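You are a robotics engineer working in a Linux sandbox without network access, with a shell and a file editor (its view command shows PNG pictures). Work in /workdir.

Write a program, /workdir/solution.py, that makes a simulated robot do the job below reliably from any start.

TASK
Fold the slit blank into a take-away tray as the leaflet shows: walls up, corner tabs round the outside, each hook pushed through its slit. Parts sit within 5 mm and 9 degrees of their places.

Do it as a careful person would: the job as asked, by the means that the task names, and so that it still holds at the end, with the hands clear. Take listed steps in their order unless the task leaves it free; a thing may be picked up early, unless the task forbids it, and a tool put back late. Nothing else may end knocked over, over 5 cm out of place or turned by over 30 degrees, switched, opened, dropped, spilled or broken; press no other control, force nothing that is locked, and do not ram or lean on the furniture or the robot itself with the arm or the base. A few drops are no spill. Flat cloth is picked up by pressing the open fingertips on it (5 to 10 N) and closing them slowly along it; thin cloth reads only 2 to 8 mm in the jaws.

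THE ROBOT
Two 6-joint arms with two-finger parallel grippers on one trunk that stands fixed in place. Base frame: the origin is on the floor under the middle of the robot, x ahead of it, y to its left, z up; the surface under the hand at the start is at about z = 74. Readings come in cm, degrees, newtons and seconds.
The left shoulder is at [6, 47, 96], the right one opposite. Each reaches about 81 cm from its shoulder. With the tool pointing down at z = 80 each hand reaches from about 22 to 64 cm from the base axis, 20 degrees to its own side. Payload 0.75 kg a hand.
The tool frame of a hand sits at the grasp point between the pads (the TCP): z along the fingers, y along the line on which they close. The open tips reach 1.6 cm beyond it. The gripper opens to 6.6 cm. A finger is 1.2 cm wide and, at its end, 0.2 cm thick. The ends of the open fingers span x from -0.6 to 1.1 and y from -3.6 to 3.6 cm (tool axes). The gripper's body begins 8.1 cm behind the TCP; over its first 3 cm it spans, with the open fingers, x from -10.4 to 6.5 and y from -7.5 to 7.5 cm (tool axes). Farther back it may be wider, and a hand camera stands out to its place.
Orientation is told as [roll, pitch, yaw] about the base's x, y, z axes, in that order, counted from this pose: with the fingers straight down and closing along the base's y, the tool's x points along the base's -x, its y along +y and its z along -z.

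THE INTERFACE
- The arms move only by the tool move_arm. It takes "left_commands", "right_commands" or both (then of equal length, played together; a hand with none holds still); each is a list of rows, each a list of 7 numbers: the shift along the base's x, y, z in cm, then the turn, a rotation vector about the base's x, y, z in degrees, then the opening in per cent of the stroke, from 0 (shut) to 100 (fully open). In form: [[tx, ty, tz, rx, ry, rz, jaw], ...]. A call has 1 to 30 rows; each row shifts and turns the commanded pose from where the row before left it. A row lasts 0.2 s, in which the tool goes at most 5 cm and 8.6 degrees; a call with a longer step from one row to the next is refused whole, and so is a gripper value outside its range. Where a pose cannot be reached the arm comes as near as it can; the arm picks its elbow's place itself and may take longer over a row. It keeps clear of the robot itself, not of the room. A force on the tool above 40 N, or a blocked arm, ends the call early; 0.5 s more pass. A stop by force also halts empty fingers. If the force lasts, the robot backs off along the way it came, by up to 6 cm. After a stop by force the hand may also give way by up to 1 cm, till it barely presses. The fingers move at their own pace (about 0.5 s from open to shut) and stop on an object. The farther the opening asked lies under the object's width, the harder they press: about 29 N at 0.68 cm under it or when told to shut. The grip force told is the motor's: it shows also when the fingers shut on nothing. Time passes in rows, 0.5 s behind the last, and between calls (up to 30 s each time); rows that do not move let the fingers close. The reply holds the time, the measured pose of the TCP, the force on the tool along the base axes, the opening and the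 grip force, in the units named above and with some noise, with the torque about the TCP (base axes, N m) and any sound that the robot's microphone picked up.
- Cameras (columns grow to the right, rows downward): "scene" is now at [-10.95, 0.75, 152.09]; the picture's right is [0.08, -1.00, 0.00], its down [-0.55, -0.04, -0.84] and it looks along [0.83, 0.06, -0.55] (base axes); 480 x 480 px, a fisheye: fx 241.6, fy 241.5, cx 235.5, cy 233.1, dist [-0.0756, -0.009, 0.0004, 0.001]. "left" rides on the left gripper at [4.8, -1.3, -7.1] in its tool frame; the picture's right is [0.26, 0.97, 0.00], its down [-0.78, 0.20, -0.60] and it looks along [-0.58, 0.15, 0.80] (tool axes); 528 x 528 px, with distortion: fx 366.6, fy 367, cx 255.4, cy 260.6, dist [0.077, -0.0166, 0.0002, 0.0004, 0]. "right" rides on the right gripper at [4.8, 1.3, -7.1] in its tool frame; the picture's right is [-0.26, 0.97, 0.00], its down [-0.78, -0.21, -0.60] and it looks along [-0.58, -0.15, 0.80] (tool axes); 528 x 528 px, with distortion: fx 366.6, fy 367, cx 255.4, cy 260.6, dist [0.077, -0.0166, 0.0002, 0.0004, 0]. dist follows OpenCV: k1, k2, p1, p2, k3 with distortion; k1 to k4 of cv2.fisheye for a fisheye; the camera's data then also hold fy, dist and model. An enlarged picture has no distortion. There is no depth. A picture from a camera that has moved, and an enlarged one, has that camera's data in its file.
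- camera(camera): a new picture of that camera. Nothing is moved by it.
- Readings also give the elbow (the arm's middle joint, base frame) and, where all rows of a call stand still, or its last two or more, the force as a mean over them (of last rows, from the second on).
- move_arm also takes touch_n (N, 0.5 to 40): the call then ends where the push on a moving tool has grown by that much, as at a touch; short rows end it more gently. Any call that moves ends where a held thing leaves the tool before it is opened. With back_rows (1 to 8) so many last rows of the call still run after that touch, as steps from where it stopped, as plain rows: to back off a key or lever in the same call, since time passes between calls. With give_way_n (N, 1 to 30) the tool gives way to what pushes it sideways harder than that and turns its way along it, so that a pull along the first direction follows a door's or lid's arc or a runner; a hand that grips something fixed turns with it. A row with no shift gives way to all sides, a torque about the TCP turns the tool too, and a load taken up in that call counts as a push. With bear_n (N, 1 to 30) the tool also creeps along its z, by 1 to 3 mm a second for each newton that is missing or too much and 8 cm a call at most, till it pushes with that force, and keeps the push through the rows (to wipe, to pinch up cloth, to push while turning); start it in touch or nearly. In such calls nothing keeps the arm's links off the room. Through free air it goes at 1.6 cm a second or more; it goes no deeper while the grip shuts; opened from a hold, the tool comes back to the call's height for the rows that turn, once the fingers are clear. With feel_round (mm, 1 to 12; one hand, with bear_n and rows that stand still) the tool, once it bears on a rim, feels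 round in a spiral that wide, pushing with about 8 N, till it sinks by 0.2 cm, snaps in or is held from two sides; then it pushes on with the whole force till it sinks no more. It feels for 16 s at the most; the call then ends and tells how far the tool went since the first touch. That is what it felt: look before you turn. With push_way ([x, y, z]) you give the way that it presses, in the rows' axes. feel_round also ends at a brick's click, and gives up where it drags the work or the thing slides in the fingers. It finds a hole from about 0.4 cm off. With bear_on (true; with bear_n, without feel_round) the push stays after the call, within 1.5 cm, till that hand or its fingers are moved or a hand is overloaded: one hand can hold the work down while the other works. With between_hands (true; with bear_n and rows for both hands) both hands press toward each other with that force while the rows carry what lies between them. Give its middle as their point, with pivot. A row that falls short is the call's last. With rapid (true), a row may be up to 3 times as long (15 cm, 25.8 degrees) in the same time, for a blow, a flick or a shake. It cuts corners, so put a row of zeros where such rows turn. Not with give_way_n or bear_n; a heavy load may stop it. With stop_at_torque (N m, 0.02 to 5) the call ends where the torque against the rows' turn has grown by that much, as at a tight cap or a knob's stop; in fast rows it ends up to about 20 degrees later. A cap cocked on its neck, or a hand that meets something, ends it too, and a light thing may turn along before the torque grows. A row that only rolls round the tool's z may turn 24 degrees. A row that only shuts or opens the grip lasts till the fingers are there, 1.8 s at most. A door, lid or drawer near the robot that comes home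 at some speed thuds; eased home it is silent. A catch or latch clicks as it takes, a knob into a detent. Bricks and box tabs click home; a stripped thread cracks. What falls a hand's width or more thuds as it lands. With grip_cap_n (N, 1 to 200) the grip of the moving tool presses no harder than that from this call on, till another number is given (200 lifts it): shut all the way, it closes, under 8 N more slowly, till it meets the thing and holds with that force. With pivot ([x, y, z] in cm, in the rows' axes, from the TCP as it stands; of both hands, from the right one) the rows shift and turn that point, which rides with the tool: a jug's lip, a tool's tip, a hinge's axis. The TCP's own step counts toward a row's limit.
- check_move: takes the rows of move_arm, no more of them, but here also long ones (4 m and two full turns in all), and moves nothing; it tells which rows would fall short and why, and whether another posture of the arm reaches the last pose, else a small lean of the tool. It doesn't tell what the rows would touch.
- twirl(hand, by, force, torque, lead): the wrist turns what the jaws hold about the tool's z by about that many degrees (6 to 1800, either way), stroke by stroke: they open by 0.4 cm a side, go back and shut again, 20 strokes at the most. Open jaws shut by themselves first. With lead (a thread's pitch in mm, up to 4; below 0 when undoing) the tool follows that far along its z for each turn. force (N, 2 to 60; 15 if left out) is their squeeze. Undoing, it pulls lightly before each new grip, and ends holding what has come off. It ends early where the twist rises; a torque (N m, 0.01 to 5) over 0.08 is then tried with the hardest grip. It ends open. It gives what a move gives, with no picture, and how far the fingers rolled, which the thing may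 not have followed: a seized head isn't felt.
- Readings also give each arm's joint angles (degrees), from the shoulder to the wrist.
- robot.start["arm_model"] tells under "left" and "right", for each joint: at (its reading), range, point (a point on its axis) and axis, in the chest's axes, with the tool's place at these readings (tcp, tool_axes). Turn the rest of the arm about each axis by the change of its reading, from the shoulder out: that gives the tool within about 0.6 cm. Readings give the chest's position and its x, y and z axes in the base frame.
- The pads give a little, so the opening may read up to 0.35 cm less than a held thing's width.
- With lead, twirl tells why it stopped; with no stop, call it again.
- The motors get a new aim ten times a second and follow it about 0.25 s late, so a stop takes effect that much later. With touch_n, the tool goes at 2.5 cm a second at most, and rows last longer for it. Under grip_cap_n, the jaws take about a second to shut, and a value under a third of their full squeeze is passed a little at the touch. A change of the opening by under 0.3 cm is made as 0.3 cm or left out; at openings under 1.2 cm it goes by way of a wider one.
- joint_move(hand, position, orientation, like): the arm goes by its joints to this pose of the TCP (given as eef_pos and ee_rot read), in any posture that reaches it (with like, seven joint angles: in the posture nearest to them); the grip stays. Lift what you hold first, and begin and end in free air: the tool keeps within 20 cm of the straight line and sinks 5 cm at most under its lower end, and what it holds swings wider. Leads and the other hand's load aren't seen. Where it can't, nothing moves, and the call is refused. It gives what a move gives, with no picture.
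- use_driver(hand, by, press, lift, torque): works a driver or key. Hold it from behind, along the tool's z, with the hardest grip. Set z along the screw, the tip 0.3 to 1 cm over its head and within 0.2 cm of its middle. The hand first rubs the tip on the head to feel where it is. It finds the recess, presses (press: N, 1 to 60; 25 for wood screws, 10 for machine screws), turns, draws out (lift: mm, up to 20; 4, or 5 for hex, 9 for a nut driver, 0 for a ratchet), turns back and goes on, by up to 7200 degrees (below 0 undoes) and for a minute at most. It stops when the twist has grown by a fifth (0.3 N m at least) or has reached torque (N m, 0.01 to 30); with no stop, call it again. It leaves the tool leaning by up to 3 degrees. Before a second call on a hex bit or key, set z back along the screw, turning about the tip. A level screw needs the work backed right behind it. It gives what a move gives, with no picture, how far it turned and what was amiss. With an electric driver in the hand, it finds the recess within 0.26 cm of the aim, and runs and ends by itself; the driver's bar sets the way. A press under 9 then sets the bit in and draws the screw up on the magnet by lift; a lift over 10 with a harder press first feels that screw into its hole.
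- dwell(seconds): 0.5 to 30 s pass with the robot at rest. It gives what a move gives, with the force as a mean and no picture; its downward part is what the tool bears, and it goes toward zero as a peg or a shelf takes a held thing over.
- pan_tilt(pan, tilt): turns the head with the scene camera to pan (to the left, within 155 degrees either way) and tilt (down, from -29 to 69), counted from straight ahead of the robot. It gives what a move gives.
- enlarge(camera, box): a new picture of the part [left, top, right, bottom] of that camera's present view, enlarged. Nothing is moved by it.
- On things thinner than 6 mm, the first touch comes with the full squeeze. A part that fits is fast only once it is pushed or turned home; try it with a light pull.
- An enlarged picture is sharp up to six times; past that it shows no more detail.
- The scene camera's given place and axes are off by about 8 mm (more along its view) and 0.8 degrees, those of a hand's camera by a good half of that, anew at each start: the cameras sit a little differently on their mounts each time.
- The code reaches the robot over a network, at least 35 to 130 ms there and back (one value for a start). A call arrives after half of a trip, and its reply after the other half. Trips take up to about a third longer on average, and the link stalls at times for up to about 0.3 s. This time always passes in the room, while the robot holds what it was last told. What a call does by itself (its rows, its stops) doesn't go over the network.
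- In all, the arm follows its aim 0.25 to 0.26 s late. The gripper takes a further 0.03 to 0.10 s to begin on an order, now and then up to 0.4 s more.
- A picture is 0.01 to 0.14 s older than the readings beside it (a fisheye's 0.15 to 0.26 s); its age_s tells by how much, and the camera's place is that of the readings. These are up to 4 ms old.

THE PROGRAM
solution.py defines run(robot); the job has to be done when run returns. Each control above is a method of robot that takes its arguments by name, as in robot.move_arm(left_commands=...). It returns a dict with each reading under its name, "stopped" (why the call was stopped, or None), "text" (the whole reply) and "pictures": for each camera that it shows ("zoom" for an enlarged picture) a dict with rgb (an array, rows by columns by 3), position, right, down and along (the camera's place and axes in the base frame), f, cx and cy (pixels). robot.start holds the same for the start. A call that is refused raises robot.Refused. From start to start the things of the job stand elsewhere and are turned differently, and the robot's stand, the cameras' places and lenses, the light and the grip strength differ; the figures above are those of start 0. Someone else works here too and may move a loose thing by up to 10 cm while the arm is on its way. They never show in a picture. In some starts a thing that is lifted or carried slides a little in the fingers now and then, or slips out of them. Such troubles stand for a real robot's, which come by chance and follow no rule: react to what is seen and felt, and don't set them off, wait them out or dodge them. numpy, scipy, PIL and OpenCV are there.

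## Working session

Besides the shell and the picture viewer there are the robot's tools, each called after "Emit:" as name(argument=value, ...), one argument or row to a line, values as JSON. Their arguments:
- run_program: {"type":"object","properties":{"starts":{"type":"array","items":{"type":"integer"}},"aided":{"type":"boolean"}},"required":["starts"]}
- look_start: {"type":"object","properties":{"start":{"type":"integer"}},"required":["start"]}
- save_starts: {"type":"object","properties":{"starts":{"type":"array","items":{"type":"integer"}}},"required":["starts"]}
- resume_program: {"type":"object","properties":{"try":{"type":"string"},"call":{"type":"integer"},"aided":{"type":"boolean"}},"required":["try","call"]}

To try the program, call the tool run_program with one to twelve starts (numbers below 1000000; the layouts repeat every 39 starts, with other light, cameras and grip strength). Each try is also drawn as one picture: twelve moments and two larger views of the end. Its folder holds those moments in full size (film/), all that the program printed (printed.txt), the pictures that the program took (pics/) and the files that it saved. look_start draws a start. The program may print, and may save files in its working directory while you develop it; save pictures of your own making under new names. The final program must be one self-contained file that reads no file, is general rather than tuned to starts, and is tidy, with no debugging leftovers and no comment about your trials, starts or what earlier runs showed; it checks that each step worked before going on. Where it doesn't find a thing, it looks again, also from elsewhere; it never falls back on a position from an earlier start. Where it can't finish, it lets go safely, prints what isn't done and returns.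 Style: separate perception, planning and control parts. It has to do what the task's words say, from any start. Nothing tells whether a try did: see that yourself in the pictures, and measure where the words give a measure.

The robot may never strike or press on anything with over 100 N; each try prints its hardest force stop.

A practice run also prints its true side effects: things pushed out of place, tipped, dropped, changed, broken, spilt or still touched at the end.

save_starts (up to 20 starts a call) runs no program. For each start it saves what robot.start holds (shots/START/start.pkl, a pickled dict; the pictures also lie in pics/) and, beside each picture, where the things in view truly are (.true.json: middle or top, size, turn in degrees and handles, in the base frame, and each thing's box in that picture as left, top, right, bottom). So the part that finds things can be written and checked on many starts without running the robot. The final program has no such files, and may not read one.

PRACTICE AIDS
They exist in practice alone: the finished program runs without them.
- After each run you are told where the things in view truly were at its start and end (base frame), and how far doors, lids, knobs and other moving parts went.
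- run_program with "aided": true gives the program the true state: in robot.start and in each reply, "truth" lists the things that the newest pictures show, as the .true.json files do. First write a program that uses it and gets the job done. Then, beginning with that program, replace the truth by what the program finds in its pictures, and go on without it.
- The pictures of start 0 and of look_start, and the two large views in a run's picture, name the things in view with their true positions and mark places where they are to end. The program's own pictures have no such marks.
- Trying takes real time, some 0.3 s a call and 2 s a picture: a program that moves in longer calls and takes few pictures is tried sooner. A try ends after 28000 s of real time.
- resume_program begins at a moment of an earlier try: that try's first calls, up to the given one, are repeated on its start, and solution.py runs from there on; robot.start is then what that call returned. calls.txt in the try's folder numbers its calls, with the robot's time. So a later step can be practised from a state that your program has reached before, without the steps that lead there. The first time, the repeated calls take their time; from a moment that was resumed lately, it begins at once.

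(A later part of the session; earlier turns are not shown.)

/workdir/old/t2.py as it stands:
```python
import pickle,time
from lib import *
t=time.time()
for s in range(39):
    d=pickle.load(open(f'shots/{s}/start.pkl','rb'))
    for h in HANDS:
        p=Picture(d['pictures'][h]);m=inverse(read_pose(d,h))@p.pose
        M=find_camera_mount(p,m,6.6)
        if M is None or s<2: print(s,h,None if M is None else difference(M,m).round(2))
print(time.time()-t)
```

```bash
cd /workdir && ls && wc -l src/*.py solution.py && cat src/f_plan.py
```

```text
build.sh
dev.py
e1.py
ed.py
exp_common.py
harness.py
layouts.pkl
layouts.png
lib.py
m0.png
mont.py
old
opt.py
p.sh
pics
refit.py
runs
shots
solution.py
src
start0
t1.py
t2.py
t3.py
t4.py
t5.py
t6.py
t7.pkl
t7.py
t8.pkl
t8.py
top.py
v.sh
   225 src/a_geom.py
    88 src/b_blank.py
   107 src/c_cam.py
   394 src/d_fit.py
   157 src/e_room.py
   471 src/f_plan.py
   324 src/g_ctrl.py
   378 src/h_skills.py
  2144 solution.py
  4288 total


# ---------------------------------------------------------------- planning: what one hand does
# Poses are given in the blank's frame. A stance is a pose together with an opening of the jaws.

CREASED = 22.0          # a wall that stands this steep can be taken by its faces
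LOOK_HEIGHT = 6.5
GIVE = 0.09             # cm by which a hand is aimed beyond a surface for each newton


def tool_at(spot, heading, lean=0.0, point=TIP):
    """The pose with a point of the tool on a spot, its camera toward the heading and its body leaning toward +x."""
    R = turn((0, 1, 0), lean) @ turn(UP, heading + 180) @ TOOL_DOWN
    return pose(R, np.asarray(spot, float) - R @ point)


def at_height(T, height):
    return raised(T, height - apply(T, TIP)[2])


def crease_frame(wall, along):
    """On the table under a wall's crease: x points outward, y along the crease."""
    panel = PANELS[wall]
    return pose(np.column_stack([panel.outward, -panel.axis, UP]), panel.crease * vec(1, 1, 0) - panel.axis * along)


def swing(wall, degrees):
    """The turn about a wall's crease, in the sense in which the wall goes up."""
    return about(PANELS[wall].crease, PANELS[wall].axis, degrees)


def springs_back_to(degrees):
    return 0.57 * degrees - 2


class Role:
    """One hand's part in a step."""
    drawback = 0.0
    bears_on_table = True

    def stances(self, angles):
        """The stances that span the motion; the first is the one in which the hand meets the blank."""
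        raise NotImplementedError


class Press(Role):
    """Shut fingertips on the base, to slide the blank."""
    NEWTONS = 6

    def __init__(self, spot, heading, lean):
        outward = pose(turn(UP, 0 if spot[0] > 0 else 180), (*spot, CARD))
        self.pose = outward @ tool_at((0, 0, 0), heading, lean)
        self.drawback = lean / 100 + abs(spot[1]) / 50 + 0.3 * (heading == 180)

    def stances(self, angles):
        return [(raised(self.pose, -self.NEWTONS * GIVE), 0), (at_height(self.pose, LOOK_HEIGHT), STROKE)]


class Pin(Role):
    """Shut fingertips that keep a wall flat on the table, close to its crease."""
    NEWTONS = 16

    def __init__(self, wall, along, heading, lean):
        self.wall = wall
        self.pose = crease_frame(wall, along) @ tool_at((1.3 if heading == 180 else 1.1, 0, CARD), heading, lean)
        self.drawback = (15 - lean) / 40 + 0.3 * (heading == 180) + abs(along) / (12 if wall in ENDS else 80)

    def stances(self, angles):
        return [(raised(self.pose, -self.NEWTONS * GIVE), 0), (at_height(self.pose, LOOK_HEIGHT), STROKE)]


class Pinch(Role):
    """A light grip across the strip between a slit and the rim of a flat end wall."""
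    WIDTH, NEWTONS = END_HALF_WIDTH - SLIT[3], 7

    def __init__(self, wall, side):
        self.wall = wall
        frame = crease_frame(wall, side * (END_HALF_WIDTH - self.WIDTH / 2))
        self.holding = frame @ tool_at(((SLIT[0] + SLIT[1]) / 2 - END_CREASE, 0, 0), 0)

    def stances(self, angles):
        return [(self.holding, self.WIDTH + 1), (at_height(self.holding, LOOK_HEIGHT), STROKE)]


class Clamp(Role):
    """The jaws shut round a creased wall and so stand it upright."""
    DEPTH, STEEP, ALIGNED = 2.6, 40.0, 84.0

    def __init__(self, wall, along, heading, lean=0.0):
        self.wall, self.frame, self.heading, self.lean = wall, crease_frame(wall, along), heading, lean
        self.holding = self.closing(90)[-1][0]
        self.drawback = abs(lean) / 8

    def closing(self, first):
        """Stances in which the outer pad carries the wall's rim and the inner tip touches its face."""
        last, stances = self.ALIGNED - self.lean, []
        angles = ramp(min(first, last), last, 3)
        depths = np.minimum(self.DEPTH, WALL * sin(angles[0] + self.lean) - 0.14 + (angles - angles[0]) / 180)
        gaps = (depths * cos(angles + self.lean) + CARD) / sin(angles + self.lean) - PAD_SLOPE * depths
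        up, out = vec(sin(self.lean), 0, cos(self.lean)), vec(cos(self.lean), 0, -sin(self.lean))
        for gap in np.linspace(gaps[0], gaps[-1], max(1, int((gaps[0] - gaps[-1]) / JAW_STEP)) + 1):
            angle, depth = (np.interp(-gap, -gaps, values) for values in (angles, depths))
            rim = vec(WALL * cos(angle) + CARD / 2 * sin(angle), 0, WALL * sin(angle) + CARD / 2 * (1 - cos(angle)))
            spot = rim - depth * up - (PAD_SLOPE * depth + gap / 2) * out
            stances.append((self.frame @ tool_at(spot, self.heading, self.lean), gap))
        return stances

    def stances(self, angles):
        T, gap = self.closing(angles[self.wall])[0]
        return [(T, gap + 1.6), (at_height(T, LOOK_HEIGHT), STROKE), (self.holding, 4.5)]


class Brace(Clamp):
    """A clamp that leans a side wall against the end walls."""
    LEAN = 8.0

    def stances(self, angles):
        return super().stances(angles) + [(swing(self.wall, self.LEAN + self.lean) @ self.holding, 4.5)]


class Lift(Role):
    """A grip that tips the whole blank up about the crease of a pinned wall."""

    def __init__(self, grip, wall, top, follow):
        self.grip, self.wall, self.top, self.follow = grip, wall, top, follow
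        self.drawback = grip.drawback + (58 - top) / 16

    def lifted(self, T, angle):
        """Where a pose gets to with the blank; the hand takes only a share of the turn."""
        tip = apply(T, TIP)
        moved = apply(swing(self.wall, -angle), tip)
        return about(moved, PANELS[self.wall].axis, -angle * self.follow) @ pose(None, moved - tip) @ T

    def stances(self, angles):
        gap = Pinch.WIDTH if isinstance(self.grip, Pinch) else 0
        return self.grip.stances(angles) + [(self.lifted(self.grip.holding, angle), gap)
                                            for angle in (10, 30, self.top)]


class Overfold(Role):
    """One finger of the open hand lays a wall right over, so that it springs back to upright."""
    LEAN, RADIUS, DEPTH = 12.0, 2.9, 1.1

    def __init__(self, wall, along, heading):
        self.wall, self.frame, self.heading = wall, crease_frame(wall, along), heading
        self.finger = TIP + vec(0, np.sign(heading) * STROKE / 2, 0)
        self.viewing = self.frame @ tool_at((-5, 0, LOOK_HEIGHT), heading, self.LEAN / 2)
        self.drawback = abs(along) / 20

    def pushing(self, angle, gap=0.0):
        if angle < 84 - self.LEAN:
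            out = WALL * cos(angle) + CARD / 2 * sin(angle) - self.DEPTH * sin(self.LEAN + 5)
            height = max(0.3, WALL * sin(angle) + CARD / 2 - self.DEPTH * cos(self.LEAN + 5))
        else:
            out = self.RADIUS * cos(angle) + CARD / 2 * sin(angle)
            height = self.RADIUS * sin(angle) + CARD / 2 * (1 - cos(angle))
        return self.frame @ tool_at((out + gap, 0, height), self.heading, self.LEAN, self.finger)

    def stances(self, angles):
        first = self.pushing(angles[self.wall], 1.3)
        return [(T, STROKE) for T in (first, at_height(first, LOOK_HEIGHT), self.pushing(170), self.viewing)]


class CornerRole(Role):
    """Work with an upright tool at the upright crease of a tab or a hook."""
    bears_on_table = False
    PART, HEIGHT, BEST_FACING = None, 0.0, 1

    def __init__(self, corner, facing):
        self.corner, self.facing = corner, facing
        self.flap, self.sense = (self.PART, *corner), -corner[0] * corner[1]
        self.drawback = 0.3 * (facing != self.BEST_FACING)

    def frame(self, angles):
        """On the table under the crease; x points along the panel that carries the flap."""
        panel = PANELS[self.flap]
        parent = fold(angles.values())[panel.parent]
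        way = parent[:3, :3] @ panel.outward
        return pose(turn(UP, arctan(way[1], way[0])), apply(parent, panel.crease) * vec(1, 1, 0))

    def placed(self, angles, angle, contact, spin, offset):
        """The tool, spun toward the fold, at an offset (its own axes) from a contact given in the flap's axes."""
        spot = turn(UP, angle) @ vec(*contact, self.HEIGHT) + turn(UP, spin) @ vec(*offset, 0)
        return self.frame(angles) @ tool_at(spot * vec(1, self.sense, 1), self.sense * spin + 90 - 90 * self.facing)


class Twist(CornerRole):
    """Takes a hook by its faces and turns it in."""
    PART, HEIGHT, BEST_FACING, TOP = "hook", 1.9, -1, 100.0

    def drawn_back(self, angles):
        """These angles with the tab held so far open that the turning fingers keep off the end wall."""
        tab = ("tab", *self.corner)
        return {**angles, tab: min(angles[tab], 30)}

    def turning(self, angles, angle):
        return self.placed(angles, angle, (0.61 + 1.7 * EDGE_SLOPE[-self.facing], 0), angle, (0, 0))

    def stances(self, angles):
        first = self.turning(angles, angles[self.flap])
        return [(first, 3.5), (at_height(first, LOOK_HEIGHT), STROKE),
                (self.turning(angles, 55), 1.5), (self.turning(angles, self.TOP), 0)]


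class Curl(CornerRole):
    """Folds a half-bent hook flat onto its tab, so that it springs back to square."""
    PART, HEIGHT, BEST_FACING, OPENING, CAUGHT = "hook", 1.7, -1, 1.45, 122.0

    def pushing(self, angles, angle, gap=0.0):
        depth, opening = 2.6 - self.HEIGHT, np.interp(angle, (self.CAUGHT, 180), (self.OPENING, 0))
        offset = TIP_HALF_WIDTH + EDGE_SLOPE[-self.facing] * depth, -opening / 2 - PAD_SLOPE * depth
        spin = np.interp(angle, (90, 125, 180), (-25, -12, 0))
        return self.placed(angles, angle, (0.72, -CARD / 2 - gap), spin, offset)

    def stances(self, angles):
        first = self.pushing(angles, angles[self.flap], 0.6)
        return [(first, self.OPENING), (at_height(first, LOOK_HEIGHT), STROKE), (self.pushing(angles, 180), 3)]


class Tuck(CornerRole):
    """Swings a tab round the end wall and squeezes the two together, which drives the hook through its slit."""
    PART, HEIGHT, BEST_FACING, OPENING = "tab", 2.2, 1, 5.0

    def pushing(self, angles, angle, gap=0.0, opening=OPENING):
        depth = 3.6 - self.HEIGHT
        offset = -TIP_HALF_WIDTH - EDGE_SLOPE[self.facing] * depth, opening / 2 + PAD_SLOPE * depth * (angle < 80)
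        return self.placed(angles, angle, (2.35, -CARD / 2 - gap), 90 - 0.45 * (90 - angle), offset)

    def stances(self, angles):
        first = self.pushing(angles, angles[self.flap], 0.7)
        return [(first, self.OPENING), (at_height(first, LOOK_HEIGHT), STROKE),
                (self.pushing(angles, 90), self.OPENING), (self.pushing(angles, 90, opening=0), 4)]


# ---------------------------------------------------------------- planning: the steps and their order

def rim_points(angles):
    frames = fold(angles.values())
    return np.vstack([apply(frames[flap], PANELS[flap].rims[0][::2]) for flap in FLAPS])


class Step:
    """Roles for the hand that holds and for the hand that works, and the room that the blank takes up meanwhile."""

    def __init__(self, name, holders, workers, angles, upright=None, tipped=None):
        self.name, self.holders, self.workers, self.angles = name, holders, workers, angles
        self.held_angles = {**angles, upright: 90.0} if upright else angles
        shapes = [rim_points(angles), rim_points(self.held_angles)]
        for angle in (10, 20, 35, 58) if tipped else ():
            shapes.append(apply(swing(tipped, -angle), rim_points({**self.held_angles, tipped: angle})))
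        self.shape = np.vstack(shapes)


def pressing_roles(hand, angles):
    k = 1 if hand == "right" else -1
    return [Press((11.5 * k, y), heading, lean) for y in (0, -7, 7) for heading in (0, 90, -90, 180)
            for lean in ((0, 10, 20) if angles["end", k] < 45 else (0, 10))]


def clamps(kind, wall, alongs, angles):
    return [kind(wall, along, heading, lean) for along in alongs for heading in (90, -90)
            for lean in ((0, -3, -6) if wall in SIDES else (0,)) if angles[wall] + lean >= CREASED]


def creasing_steps(wall, angles):
    kind, k = wall
    name, opposite, tops = "crease the " + NAMES[wall], (kind, -k), (58, 52)
    reach = 5 if wall in ENDS else 8
    pins = [Pin(wall, along * share, heading, lean) for along in (-reach, 0, reach) for heading, lean, share in
            ((90, 15, 1), (-90, 15, 1), (90, 9, 1), (-90, 9, 1), (180, -3, 0.75))]
    if wall in ENDS and angles[opposite] < CREASED:
        lifts = [Lift(Pinch(opposite, side), wall, top, 0.3) for side in (1, -1) for top in (58, 52)]
        return [Step(name, lifts, pins, angles, tipped=wall)]
    grips = clamps(Clamp, opposite, (-5, 0, 5) if wall in ENDS else (-8, -4, 4, 8), angles)
    steps = [Step(name, [Lift(grip, wall, top, 0) for grip in grips for top in tops], pins, angles, opposite, wall)]
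    if wall in SIDES:
        grips = [grip for end in ENDS for grip in clamps(Clamp, end, [-5 * k * end[1]], angles)]
        lifts = [Lift(grip, wall, top, follow) for grip in grips for top in tops for follow in (1, 0.75, 0.5)]
        steps.insert(0, Step(name, lifts, pins, angles, tipped=wall))
    return steps


def overfolding_step(wall, angles):
    return Step("stand up the " + NAMES[wall], clamps(Clamp, ("end", -wall[1]), (0, -4, 4), angles),
                [Overfold(wall, along, heading) for along in (0, -4, 4) for heading in (90, -90)],
                angles, ("end", -wall[1]))


def raising_step(wall, angles):
    return Step("raise the " + NAMES[wall], clamps(Brace, wall, (-4, 4, -9, 9), angles), [], angles, wall)


def corner_step(corner, angles, tries):
    """The next step at a loose corner; after each try at squaring its hook, a little less will do."""
    wall, hook = ("side", corner[1]), ("hook", *corner)
    names = {kind: "%s the %s" % (verb, NAMES[hook])
             for kind, verb in ((Twist, "bend"), (Curl, "square"), (Tuck, "push in"))}
    kind = Twist if angles[hook] < 38 else Curl if angles[hook] < 90 - 2.5 * tries[names[Curl]] else Tuck
    return Step(names[kind], clamps(Brace, wall, corner[0] * corner[1] * vec(4, 8, -3), angles),
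                [kind(corner, facing) for facing in (1, -1)], angles, wall)


def open_steps(angles, tries):
    """The steps that may come next, in groups; a later group is for when there is no room for the earlier ones."""
    loose = [corner for corner in CORNERS if not locked(corner, angles)]
    flat = [wall for wall in ENDS if angles[wall] < CREASED]
    low = [wall for wall in ENDS if angles[wall] < 85 and not tied(wall, angles)]
    if low and not flat:
        return [[overfolding_step(wall, angles) for wall in low]]
    groups = [[step for wall in flat or SIDES if angles[wall] < CREASED for step in creasing_steps(wall, angles)]]
    if not flat:
        groups.append([raising_step(wall, angles) for wall in SIDES if CREASED <= angles[wall] < 40])
        groups += [[corner_step(corner, angles, tries) for corner in loose if (angles[("hook", *corner)] > 20) == begun]
                   for begun in (True, False)]
    return [group for group in groups if group]


# ---------------------------------------------------------------- planning: who does what, and where

Plan = namedtuple("Plan", "merit margin step place hand holder worker")


class Planner:
    """Chooses roles and a place for the blank that leave most room. Margins are in cm, beyond a safety gap."""
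    REACH, HAND_GAP, LEAST_MARGIN, SLIDING_ERROR = 58.5, 2.0, -0.6, 0.8
    BACKGROUND = 2.5    # a hand's camera needs so much table round the work
    PLACES = grid(np.arange(27, 50.1, 1.0), np.arange(-20, 20.1, 2.0), np.arange(-126, -53, 6.0))

    def __init__(self, kinematics, room):
        self.kinematics, self.room = kinematics, room
        self.failures = {hand: [] for hand in HANDS}

    @staticmethod
    def balls(hand, stances):
        return np.vstack([np.c_[apply(T, balls[:, :3]), balls[:, 3]]
                          for T, opening in stances for balls in [hand_balls(hand, opening)]])

    def margins(self, hand, role, angles, frames):
        """For each pose of the blank: how far a role keeps from the arm's limits and from the things around."""
        stances = role.stances(angles)
        tips = apply(frames, [apply(stances[0][0], TIP)])[:, 0]
        joints, reach = self.kinematics[hand].solve_many(frames[:, None] @ np.array([T for T, _ in stances]))
        spin = joints[:, :1, 5] + wrap(joints[..., 5] - joints[:, :1, 5])
        margins = np.min([self.REACH - reach, (164 - np.abs(spin)) / 5, (joints[..., 4] - 15) / 5,
                          (110 - np.abs(joints[..., 3])) / 5], axis=(0, 2))
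        margins = np.minimum(margins, (self.room.table_margin(tips, trusting=True) - self.BACKGROUND) / 2)
        if role.bears_on_table:
            margins = np.minimum(margins, self.room.table_margin(tips) - 1)
        balls, near = self.balls(hand, stances), margins > self.LEAST_MARGIN
        clear = self.room.clearance(apply(frames[near], balls[:, :3])) - balls[:, 3]
        margins[near] = np.minimum(margins[near], clear.min(axis=1))
        return margins, balls

    def drawbacks(self, hand, role, angles, frames):
        """For each pose of the blank: what speaks against a role, such as that it has failed about there."""
        poses = frames @ role.stances(angles)[0][0]
        failures = sum((np.abs(poses - T) < (0.2, 0.2, 0.2, 2.5)).all(axis=(1, 2)) for T in self.failures[hand])
        return role.drawback + 0.5 * failures

    def gap(self, balls):
        """The margin between the two hands, whose arms must not cross."""
        left, right = balls["left"], balls["right"]
        apart = cdist(left[:, :3], right[:, :3]) - left[:, 3:] - right[:, 3]
        return min(apart.min() - self.HAND_GAP, right[:, 0].mean() - left[:, 0].mean() - 6)

    @staticmethod
    def merit(margin):
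        return np.interp(margin, (-3, -0.3, 0, 0.6, 3), (-20, -0.9, 0, 0.5, 0.7))

    def room_for(self, shape, frames):
        """For each pose of the blank: how far its shape keeps from the things around, and its middle from the rim."""
        return np.minimum(self.room.clearance(apply(frames, shape), light=True).min(axis=1),
                          self.room.table_margin(frames[:, :3, 3]) - 7)

    def overhang(self, angles, places):
        """By how much the blank stands out over the table's rim at each place."""
        rim = rim_points(angles)
        corners = apply(on_table(places), rim[ConvexHull(rim[:, :2]).vertices])
        return np.maximum(0, -self.room.table_margin(corners, trusting=True).min(axis=-1))

    @staticmethod
    def distance(places, place):
        return np.linalg.norm(np.subtract(places, place) * vec(1, 1, 0.3), axis=-1)

    def cast(self, step, places, costs=0.0, error=0.0, holding=None):
        """The best plan for a step at one of these places, or None."""
        frames = on_table(places)
        room = np.full(len(places), np.inf) if holding else self.room_for(step.shape, frames)
        keep = room > self.LEAST_MARGIN
        places, frames, room, costs = places[keep], frames[keep], room[keep], np.broadcast_to(costs, keep.shape)[keep]
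        best, costs = None, costs + self.overhang(step.angles, places) / 20
        for hand in ([holding.hand] if holding else HANDS) if keep.any() else ():
            workers = [(role, *self.margins(other(hand), role, step.held_angles, frames),
                        self.drawbacks(other(hand), role, step.held_angles, frames)) for role in step.workers]
            for holder in [holding.holder] if holding else step.holders:
                held, balls = self.margins(hand, holder, step.angles, frames)
                held = room if holding else np.minimum(held, room)
                against = costs + self.drawbacks(hand, holder, step.angles, frames)
                for worker, worked, other_balls, drawbacks in workers or [(None, np.inf, None, 0)]:
                    margin = np.minimum(held, worked)
                    if worker and margin.max() > self.LEAST_MARGIN:
                        gap = self.gap({hand: balls, other(hand): other_balls})
                        margin = np.minimum(margin, gap + error * (gap > self.LEAST_MARGIN / 2))
                    merit = np.maximum(self.merit(margin - error), self.merit(margin) - 1.5) - against - drawbacks
                    k = merit.argmax()
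                    if margin[k] > self.LEAST_MARGIN + error / 2 and (best is None or merit[k] > best.merit):
                        best = Plan(merit[k], margin[k], step, places[k] if error else None, hand, holder, worker)
        return best

    def choose(self, groups, place, sliding_cost):
        """The plan for the next step; it names a place if the blank has to be slid there first."""
        found = []
        for steps in filter(None, groups):
            plans = list(filter(None, (self.cast(step, place[None]) for step in steps)))
            if not any(plan.merit > 0.6 - sliding_cost for plan in plans):
                places = self.places(steps[0].angles)
                costs = sliding_cost + self.distance(places, place) / 60
                plans += filter(None, (self.cast(step, places, costs, self.SLIDING_ERROR) for step in steps))
            if plans:
                found.append(max(plans, key=lambda plan: plan.merit))
                if found[-1].margin > 0:
                    break
        return max(found, key=lambda plan: plan.merit, default=None)

    def places(self, angles):
        """The places to which both hands can slide the blank."""
        places = self.PLACES
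        for hand in HANDS:
            beyond = np.ones(len(places), bool)
            for role in pressing_roles(hand, angles):
                beyond[beyond] = self.margins(hand, role, angles, on_table(places[beyond]))[0] < 0.5
            places = places[~beyond]
        return places

    def resting_place(self, angles, place):
        """The nearest place at which the whole tray stands on the table."""
        places = np.vstack([self.places(angles), place])
        cramped = np.minimum(self.room_for(rim_points(angles), on_table(places)) - 1, 0)
        return places[np.argmin(self.distance(places, place) + 20 * (self.overhang(angles, places) - cramped))]

    def way(self, angles, start, goal):
        """The places through which to slide the blank: straight on, or by a detour if the leaflet is in the way."""
        rim = rim_points(angles)

        def cost(stops):
            path = np.vstack([np.linspace(a, b, 24 // (len(stops) - 1)) for a, b in zip(stops, stops[1:])])
            length = self.distance(stops[1:], stops[:-1]).sum()
            return (length + len(stops)) / 400 - np.minimum(self.room_for(rim, on_table(path)), 0).mean()

        stops = start + grid(*[np.linspace(0, 1, 4)] * 3) * (goal - start)
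        stops = np.vstack([stops, np.c_[np.maximum(stops[:, 0] - 4, 30), stops[:, 1:]]])
        stops = stops[np.minimum(self.distance(stops, start), self.distance(stops, goal)) > 1]
        return min([[start, goal]] + [[start, stop, goal] for stop in stops], key=cost)

    def presses(self, angles, way):
        """By hand, where to press so as to slide the blank through these places; one hand if only one reaches."""
        options, frames = {}, on_table(way)
        for hand in HANDS:
            rated = [(role, *self.margins(hand, role, angles, frames)) for role in pressing_roles(hand, angles)]
            options[hand] = [(self.merit(margin.min()) - np.max(self.drawbacks(hand, role, angles, frames)),
                              role, balls) for role, margin, balls in rated if margin.min() > self.LEAST_MARGIN]
        pairs = [(left[0] + right[0], {"left": left[1], "right": right[1]}) for left in options["left"]
                 for right in options["right"] if self.gap({"left": left[2], "right": right[2]}) > 0]
        singles = [(merit, {hand: role}) for hand in HANDS for merit, role, _ in options[hand]]
        return max(pairs or singles, key=lambda option: option[0], default=(0, {}))[1]

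    def slide(self, angles, start, goal):
        """The way and the presses for a slide; only its first part if the hands have to be set anew after that."""
        way = self.way(angles, start, goal)
        return max([(part, self.presses(angles, part)) for part in (way, [start, (start + way[1]) / 2])],
                   key=lambda option: len(option[1]))
```

```bash
cd /workdir && cat t8.py && cat t2.py && cat build.sh && cat ed.py
```

```text
"""replay the head pictures of 077_start104 through survey and planner"""
from t2 import *
from dev import load
import glob,os
run='runs/077_start104'
num=lambda f:int(os.path.basename(f).split('_')[0])
Z=sorted(glob.glob(run+'/pics/*zoom*.png'),key=num);S=sorted(glob.glob(run+'/pics/*scene*.png'),key=num)
class Fake:
    start=st;k=0
    def dwell(s,**a): return st
    pan_tilt=dwell
    def camera(s,camera): return {'pictures':{'scene':load([f for f in S if num(f)<num(Z[s.k])][-1])}}
    def enlarge(s,**a): return {'pictures':{'zoom':load(Z[s.k])}}
R=Fake();rig=Rig(R);rig.take=lambda r:r
for h in HANDS: rig.arms[h].joints=rig.parked(h)
E=Eyes(rig);Bf=rig.belief;P=Planner(K,E.room);E.survey()
for f,a in zip(FLAPS,[90,90,50,88,27,27,29,90,0,0,0,93]): Bf.expect(f,a,1)
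states=[]
for n,R.k in enumerate(range(18,26)):
    E.survey();A,place=Bf.angles(),Bf.place();G=open_steps(A,Counter())
    t=E.room.table;states.append((A,place.copy(),E.room.leaflet.copy(),t.points[t.vertices]))
    p=P.choose(G,place,.8*(1+n))
    here=[q for g in G for s in g for q in [P.cast(s,place[None])] if q]
    print(R.k,place,E.room.leaflet,'->',p.step.name[9:],p.place,'q%.1f m%.1f'%(p.merit,p.margin),p.hand,desc(p.holder),desc(p.worker),'here',['%s q%.1f m%.1f'%(q.step.name[9:],q.merit,q.margin) for q in here])
    if p.place is not None: w,pr=P.slide(A,place,p.place);print('     way',*w[1:],len(pr))
pickle.dump(states,open('t8.pkl','wb'))
from lib import *
import pickle,sys,time
np.set_printoptions(precision=1,suppress=True,linewidth=200)
LAY=pickle.load(open('layouts.pkl','rb'));st=pickle.load(open('shots/0/start.pkl','rb'));K={h:Kinematics(st,h) for h in HANDS}
def desc(r):
    if r is None: return '-'
    if isinstance(r,Lift): return desc(r.grip)+'^%d/%.2g'%(r.top,r.follow)
    n=type(r).__name__
    if isinstance(r,Clamp): return '%s(%s%+d,%.0f,%d,%d)'%(n,r.wall[0][0],r.wall[1],(inverse(crease_frame(r.wall,0))@r.frame)[1,3],r.heading,r.lean)
    if isinstance(r,CornerRole): return n+'%+d'%r.facing
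    return n+'%.2f'%r.drawback
def sim(n,show):
    rng=np.random.default_rng(n);place,leaf,tb=LAY[n];room=Room();room.leaflet=leaf+vec(.5,0,0) if leaf is not None else vec(70,0,-105)
    A=dict.fromkeys(FLAPS,0.);room.extend_table(tb);room.extend_table(apply(on_table(place),rim_points(A)));P=Planner(K,room)
    slides=0;cost=.8;worst=9;hold=None;t0=time.time();order='';draw=0
    N=Counter()
    while open_steps(A,N):
        p=None
        if hold and not locked(hold.worker.corner,A): p=P.cast(corner_step(hold.worker.corner,{**A,hold.holder.wall:90},N),place[None],holding=hold)
        if p is None or p.margin<0: p=P.choose(open_steps(A,N),place,cost)
        hold=None
        if p is None: print(n,'STUCK',[s.name for g in open_steps(A,N) for s in g]);return
        if show: print('  ',place,p.step.name[:22],'q%.1f'%p.merit,'m %.1f'%p.margin,p.place,p.hand,desc(p.holder),desc(p.worker))
        if p.place is not None:
            w,pr=P.slide(A,place,p.place);order+='_~'[len(w)-2] if len(pr)==2 else '!%d'%len(pr);c=min(P.room_for(rim_points(A),on_table(np.linspace(a,b,12))).min() for a,b in zip(w,w[1:]));order+='[%.1f]'%(6*c) if c<-.2 else ''
            place=w[-1]+rng.normal(size=3)*(.3,.3,1);slides+=1;cost+=.8;continue
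        cost=.8;worst=min(worst,p.margin);w=p.worker;h=p.holder;g=getattr(h,'grip',h);draw=max(draw,g.drawback)
        if isinstance(g,Clamp): A[g.wall]=max(A[g.wall],50)
        if isinstance(w,Pin):
            A[w.wall]=springs_back_to(h.top-3);order+='c'+(w.wall[0][0] if w.wall in ENDS else 'BF'[w.wall[1]<0])
            if w.wall in ENDS: A['tab',w.wall[1],1]=A['tab',w.wall[1],-1]=25
        elif isinstance(w,Overfold): A[w.wall]=94;order+='o'
        elif w is None: order+='r'
        else:
            hold=p;A[w.flap]={Twist:53,Curl:94,Tuck:90}[type(w)];order+={Twist:'t',Curl:'u',Tuck:'k'}[type(w)]+("'" if w.drawback else '')
            if isinstance(w,Tuck): A[h.wall]=90
        if p.margin<0: order+='(%.1f)'%p.margin
    print(n,'slides',slides,'worst %.1f'%worst,'draw %.1f'%draw,order,'%.0fs'%(time.time()-t0),flush=True)
if __name__=='__main__':
    for n in map(int,sys.argv[2:]): sim(n,int(sys.argv[1]))
#!/bin/bash
# usage: build.sh experiment.py
cat src/[a-z]_*.py > lib.py
cat lib.py "$@" > solution.py
def ed(f,*pairs):
    s=open(f).read()
    for a,b in zip(pairs[::2],pairs[1::2]):
        assert s.count(a)==1,(s.count(a),a)
        s=s.replace(a,b)
    open(f,'w').write(s)
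A,B,C,F,R,P,G,H=['src/'+n+'.py' for n in 'a_geom b_blank c_cam d_fit e_room f_plan g_ctrl h_skills'.split()]
```

```bash
cd /workdir && cat src/h_skills.py
```

```text
# ---------------------------------------------------------------- control: skills

class Skills:
    """Carries out the roles. Each skill looks before it touches and raises Trouble where it fails."""

    def __init__(self, rig, eyes):
        self.rig, self.eyes, self.belief = rig, eyes, rig.belief

    def angle(self, flap):
        return self.belief.angles()[flap]

    def approach(self, hand, T):
        self.rig.travel(hand, at_height(T, LOOK_HEIGHT))
        self.eyes.look(hand)

    def look_from(self, hand, T, opening=None):
        self.rig.follow(hand, [T], opening)
        self.eyes.look(hand)

    def touched(self, doubt, *flaps):
        """The blank and these flaps may have given a little."""
        self.belief.loosen(Belief.PLACE, doubt * vec(1, 1, 4))
        self.belief.loosen([self.belief.index(flap) for flap in flaps], 3)

    def check_grip(self, hand, flap):
        if not 0.04 < self.rig.arms[hand].opening < 0.45:
            raise Trouble("the %s hand has not got the %s by its faces" % (hand, NAMES[flap]))

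    def let_go(self, hand):
        arm = self.rig.arms[hand]
        if np.any(arm.load):
            self.rig.lead(hand, [arm.joints] * 2, free=False, loose=True)
        if arm.opening < 3.5:
            self.rig.grip(hand, max(3.5, arm.opening + 0.7), grip_cap_n=200)
        self.rig.rise(hand, LOOK_HEIGHT)

    def press(self, hand, role):
        self.approach(hand, role.pose)
        self.rig.follow(hand, [raised(role.pose, 5), raised(role.pose, 2)], 0, speed=1)
        self.rig.land(hand, role.pose, within=0.3)
        self.rig.bear(hand, 4)
        self.rig.bear(hand, role.NEWTONS)

    def unpress(self, hand):
        rig, T = self.rig, self.rig.tool(hand)
        rig.follow(hand, [T @ pose(None, -UP)], speed=0.3, free=False)
        rig.follow(hand, [raised(T @ pose(None, -UP), LOOK_HEIGHT - 1)])

    def drag(self, hands, goal):
        """Slides the blank straight to a place under the pressed fingertips."""
        rig = self.rig
        start, back = self.belief.place(), inverse(on_table(self.belief.place()))
        count = int(max(8, np.linalg.norm((goal - start) * vec(2, 2, 0.5))))
        moves, aims = back @ on_table(np.linspace(start, goal, count + 1)[1:]), {}
        for hand in hands:
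            arm, tip = rig.arms[hand], rig.tip(hand)
            arm.goal = arm.joints.copy()
            path = rig.route(hand, moves @ rig.tool(hand))
            load = rig.load_for(hand, Press.NEWTONS * (0.4 * unit(apply(moves[-1], tip) - tip) - UP))
            aims[hand] = arm.aims_for(path[:2], load, False) + arm.aims_for(path[2:], load, False)
        rig.send(aims, {hand: [0] * count for hand in hands})
        self.belief.x[Belief.PLACE] = goal

    def slide(self, hands, way):
        for place in way[1:]:
            self.drag(hands, place)
        for hand in hands:
            self.rig.bear(hand, 3)
        for hand in hands:
            self.unpress(hand)

    def pinch(self, hand, role):
        rig = self.rig
        self.approach(hand, role.holding)
        self.look_from(hand, raised(role.holding, 2.5))
        self.look_from(hand, raised(role.holding, 1.2), role.WIDTH + 0.38)
        for _ in range(4):
            rig.land(hand, role.holding, within=0.05)
            if abs(apply(inverse(role.holding), rig.tip(hand))[1]) < 0.16:
                break
        rig.grip(hand, 0, grip_cap_n=role.NEWTONS)
        rig.rest(1)
        if abs(rig.arms[hand].opening - role.WIDTH) > 0.2:
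            raise Trouble("the fingertips missed the strip beside the slit")

    def enclose(self, hand, role):
        """Lowers the open jaws over a wall and closes them; tells whether it stood steep enough to get in deep."""
        rig = self.rig
        self.approach(hand, role.closing(self.angle(role.wall))[0][0])
        if self.angle(role.wall) + role.lean < CREASED:
            raise Trouble("the %s lies too flat to be taken" % NAMES[role.wall])
        poses, gaps = zip(*role.closing(self.angle(role.wall)))
        jaws = [gap - 0.35 if gap > 0.35 + JAW_STEP else 0 for gap in gaps]
        rig.follow(hand, [at_height(poses[0], WALL * sin(self.angle(role.wall)) + 1.5)], max(3, gaps[0] + 1.5))
        rig.follow(hand, [raised(poses[0], 0.6)])
        rig.follow(hand, poses[:1])
        rig.grip(hand, jaws[0])
        path = [rig.joints_for(hand, T, rig.arms[hand].joints) for T in poses[1:]]
        rig.lead(hand, path, jaws[1:], free=False, loose=True)
        return self.angle(role.wall) + role.lean > role.STEEP

    def clamp(self, hand, role):
        """A wall that is held near its rim would slip out of eased jaws, so it is taken anew once it stands steeper."""
        rig = self.rig
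        for last in (False, False, True):
            if self.enclose(hand, role) or last:
                break
            rig.grip(hand, 0)
            if rig.arms[hand].squeeze > rig.FIRM and rig.arms[hand].opening < 2 * CARD:
                break
            self.let_go(hand)
            self.belief.expect(role.wall, springs_back_to(80), 5)
            self.touched(1.0, *[("tab", k, role.wall[1]) for k in (1, -1) if role.wall in SIDES])
        rig.shut(hand)
        self.belief.expect(role.wall, np.clip(self.angle(role.wall), 83 - role.lean, 92 - role.lean), 3)
        self.check_grip(hand, role.wall)
        rig.bear(hand, 2, sink=0.2)
        self.touched(0.4)
        self.belief.feel(hand, rig.arms[hand].joints, role.wall)

    def brace(self, hand, role):
        self.clamp(hand, role)
        self.rig.arms[hand].goal, T = self.rig.arms[hand].joints.copy(), self.rig.tool(hand)
        leans = np.linspace(0, role.LEAN + role.lean, 4)[1:]
        self.rig.follow(hand, [swing(role.wall, lean) @ T for lean in leans], free=False)
        self.rig.bear(hand, 4, sink=0.3)
        self.belief.expect(role.wall, 90, 1.5)
        self.touched(0.3, *ENDS)

    def crease(self, hand, lift, pin):
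        """Tips the blank up while the other hand pins a wall to the table."""
        rig, wall = self.rig, lift.wall
        rig.arms[hand].goal, T = rig.arms[hand].joints.copy(), rig.tool(hand)
        rest = springs_back_to(lift.top)
        for flap in [wall] + [("tab", wall[1], k) for k in (1, -1) if wall in ENDS]:
            self.belief.expect(flap, rest - 3, 7)
        rig.follow(hand, [lift.lifted(T, angle) for angle in np.r_[0.2, 0.4, 0.7, ramp(1, lift.top, 1.5)]],
                   free=False, force=0.7 * UP)
        rig.rest(3)
        rig.follow(hand, [lift.lifted(T, angle) for angle in ramp(lift.top, rest, 3)], free=False)
        self.unpress(other(hand))
        rig.follow(hand, [lift.lifted(T, angle) for angle in ramp(rest, 0, 2)], free=False, loose=True)
        self.touched(0.8)
        self.look_from(other(hand), at_height(pin.pose, LOOK_HEIGHT), STROKE)
        if self.angle(wall) < CREASED:
            raise Trouble("the %s took too little of a crease" % NAMES[wall])

    def overfold(self, hand, role):
        rig = self.rig
        self.approach(hand, role.pushing(self.angle(role.wall), 1.3))
        for top, newtons in ((170, 2.5), (176, 5)):
            first = self.angle(role.wall)
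            beside = role.pushing(first, 1.2)
            rig.follow(hand, [at_height(beside, LOOK_HEIGHT), raised(beside, 0.8)])
            rig.follow(hand, [beside])
            self.belief.expect(role.wall, 92, 5)
            for low, high in ((min(first, 89), 90), (90, top)):
                rig.follow(hand, [role.pushing(angle) for angle in ramp(low, high, 5)], free=False,
                           point=role.finger, force=role.frame[:3, :3] @ vec(-sin(high), 0, cos(high)) * newtons)
            rig.rest(2)
            rig.follow(hand, [role.pushing(angle) for angle in ramp(top, 75, 12)]
                       + [at_height(role.pushing(75), LOOK_HEIGHT)], free=False)
            self.touched(0.3)
            self.look_from(hand, role.viewing)
            if self.angle(role.wall) > 90:
                return
        if self.angle(role.wall) < 85:
            raise Trouble("the %s does not stay up" % NAMES[role.wall])

    def inspect_corner(self, hand, role):
        """Looks down on a corner's tab and hook."""
        self.rig.rise(hand, 5)
        self.touched(0.15, ("tab", *role.corner))
        spot = apply(fold(self.belief.x[Belief.ANGLES])[("hook", *role.corner)], PANELS[("hook", *role.corner)].crease)
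        T = self.rig.tool(hand)
        self.look_from(hand, at_height(pose(T[:3, :3], spot - 1.5 * T[:3, 0]), 5), STROKE)

    def twist(self, hand, role):
        rig = self.rig

        def ready():
            return role.turning(self.belief.angles(), self.angle(role.flap))

        self.approach(hand, ready())
        self.look_from(hand, at_height(ready(), 4.5))
        self.look_from(hand, ready(), 3.5)
        rig.settle(hand, ready())
        rig.shut(hand)
        self.check_grip(hand, role.flap)
        angles = role.drawn_back(self.belief.angles())
        self.belief.expect(role.flap, 52, 10)
        rig.follow(hand, [role.turning(angles, angle) for angle in ramp(angles[role.flap], role.TOP, 6)], free=False)
        rig.rest(2)
        rig.follow(hand, [role.turning(angles, angle) for angle in ramp(role.TOP, 58, 6)], free=False, loose=True)
        rig.grip(hand, 1.5)
        self.inspect_corner(hand, role)

    def curl(self, hand, role):
        rig = self.rig

        def ready(gap):
            return role.pushing(self.belief.angles(), self.angle(role.flap), gap)

        self.approach(hand, ready(0.6))
        rig.follow(hand, [at_height(ready(0.6), 4.2)], role.OPENING)
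        self.look_from(hand, ready(0.6))
        rig.settle(hand, ready(0.25))
        angles = self.belief.angles()
        inward = -role.frame(angles)[:3, 0]
        self.belief.expect(role.flap, 92, 6)
        for low, high in ((min(angles[role.flap], 89), 90), (90, role.CAUGHT)):
            rig.follow(hand, [role.pushing(angles, angle) for angle in np.linspace(low, high, 5)],
                       free=False, force=1.5 * inward, loose=True)
        rig.follow(hand, [role.pushing(angles, angle) for angle in np.linspace(role.CAUGHT, 180, 4)[1:]], 0,
                   free=False, force=inward, loose=True, grip_cap_n=15)
        rig.grip(hand, 2.4, grip_cap_n=200)
        self.inspect_corner(hand, role)

    def tuck(self, hand, role):
        rig = self.rig

        def ready():
            return role.pushing(self.belief.angles(), self.angle(role.flap), 0.7)

        self.approach(hand, ready())
        rig.grip(hand, role.OPENING)
        self.look_from(hand, ready())
        angles, clicks = self.belief.angles(), rig.clicks
        if angles[("hook", *role.corner)] < 70:
            raise Trouble("the %s is not square" % NAMES[("hook", *role.corner)])
        for low, high in ((min(angles[role.flap], 64), 65), (65, 82), (82, 90)):
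            rig.follow(hand, [role.pushing(angles, angle) for angle in ramp(low, high, 4)], free=False, loose=True)
        gaps = np.linspace(role.OPENING, 0.45, 8)[1:]
        path = [rig.joints_for(hand, role.pushing(angles, 90, opening=gap), rig.arms[hand].joints) for gap in gaps]
        rig.lead(hand, path, gaps * (gaps > 0.5), free=False, loose=True)
        if rig.clicks == clicks:
            rig.shut(hand)
        self.belief.expect(role.flap, *((88, 4) if rig.clicks > clicks else (50, 12)))
        rig.grip(hand, 4)
        self.touched(0, ("end", role.corner[0]))
        self.inspect_corner(hand, role)


# ---------------------------------------------------------------- control: the job

class Job:
    """Looks at how far the tray has got, does the next step, and so on; a step that fails is tried again."""
    TRIES, ROUNDS = 7, 90

    def __init__(self, robot):
        self.faults = (Trouble, robot.Refused, np.linalg.LinAlgError)
        self.rig = Rig(robot)
        self.eyes, self.belief = Eyes(self.rig), self.rig.belief
        self.skills = Skills(self.rig, self.eyes)
        self.planner = Planner(self.belief.kinematics, self.eyes.room)
        self.tries, self.slides = Counter(), 0

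    def get_ready(self):
        unsure = [hand for hand in HANDS if not self.eyes.calibrate(hand)]
        self.clear_hands()
        for hand in unsure:
            self.eyes.calibrate(hand)

    def clear_hands(self, order=HANDS):
        for action in (self.skills.let_go, self.rig.park):
            for hand in order:
                for _ in range(3):
                    try:
                        action(hand)
                        break
                    except self.faults as fault:
                        print("While clearing the %s hand: %s" % (hand, fault))

    @contextmanager
    def blaming(self, hand, role):
        """Leaves the planner a note of where a hand was if its part goes wrong."""
        failures = self.planner.failures[hand]
        failures.append(self.belief.blank() @ role.stances(self.belief.angles())[0][0])
        yield
        failures.pop()

    def slide(self, goal):
        way, presses = self.planner.slide(self.belief.angles(), self.belief.place(), goal)
        try:
            for hand, role in presses.items():
                with self.blaming(hand, role):
                    self.skills.press(hand, role)
            self.skills.slide(list(presses), way)
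        finally:
            self.clear_hands()

    def carry_out(self, plan):
        skills, grip = self.skills, getattr(plan.holder, "grip", plan.holder)
        before = skills.angle(grip.wall)
        self.tries[plan.step.name] += 1
        try:
            with self.blaming(plan.hand, grip):
                {Pinch: skills.pinch, Clamp: skills.clamp, Brace: skills.brace}[type(grip)](plan.hand, grip)
            sequel = plan
            while sequel and sequel.worker:
                with self.blaming(other(plan.hand), sequel.worker):
                    self.work_on(sequel)
                    sequel = self.sequel(sequel)
        finally:
            self.clear_hands((other(plan.hand), plan.hand))
            if tied(grip.wall, self.belief.angles()):
                self.belief.expect(grip.wall, 88, 2)
            elif skills.angle(grip.wall) > 70:
                self.belief.expect(grip.wall, *((before, 2) if before > 70 else (50, 5)))

    def work_on(self, plan):
        skills, hand = self.skills, other(plan.hand)
        {Pin: skills.press, Overfold: skills.overfold, Twist: skills.twist, Curl: skills.curl,
         Tuck: skills.tuck}[type(plan.worker)](hand, plan.worker)
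        if isinstance(plan.holder, Lift):
            with self.blaming(plan.hand, plan.holder):
                skills.crease(plan.hand, plan.holder, plan.worker)

    def sequel(self, plan):
        """The next step at the same corner, if the last one worked and the holding hand can stay as it is."""
        angles = self.belief.angles()
        if not isinstance(plan.worker, CornerRole) or locked(plan.worker.corner, angles):
            return None
        step = corner_step(plan.worker.corner, angles, self.tries)
        if step.name == plan.step.name:
            raise Trouble("the %s has not gone far enough" % NAMES[plan.worker.flap])
        plan = self.planner.cast(step, self.belief.place()[None], holding=plan)
        if plan is None or plan.margin < 0 or self.tries[step.name] >= self.TRIES:
            return None
        self.tries[step.name] += 1
        return plan

    def advance(self):
        """Does one step, or slides the blank to where it can be done; False when there is none left to try."""
        if not self.eyes.survey():
            print("The blank is not to be seen.")
            return False
        angles, place = self.belief.angles(), self.belief.place()
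        groups = [[step for step in steps if self.tries[step.name] < self.TRIES]
                  for steps in open_steps(angles, self.tries)]
        plan = self.planner.choose(groups, place, 0.8 * (1 + self.slides))
        if plan and plan.place is None:
            self.slides = 0
            self.carry_out(plan)
        elif self.slides < self.TRIES and (plan or self.planner.overhang(angles, place) > 1.5):
            self.slides += 1
            self.slide(plan.place if plan else self.planner.resting_place(angles, place))
        else:
            return False
        return True

    def work(self):
        for _ in range(self.ROUNDS):
            try:
                if not self.advance():
                    break
            except self.faults as fault:
                print("Trying again:", fault)

    def report(self):
        angles = self.belief.angles()
        amiss = ["the %s is not upright" % NAMES[wall] for wall in ENDS + SIDES if abs(angles[wall] - 90) > 9]
        amiss += ["the %s is not in its slit" % NAMES[("hook", *corner)]
                  for corner in CORNERS if not locked(corner, angles)]
        print("Not done: " + "; ".join(amiss) if amiss else "The tray is folded and all four hooks hold.")


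def run(robot):
    job = Job(robot)
    try:
        job.get_ready()
        job.work()
    except Exception as error:
        print("Giving up:", error)
        job.clear_hands()
    job.report()
```

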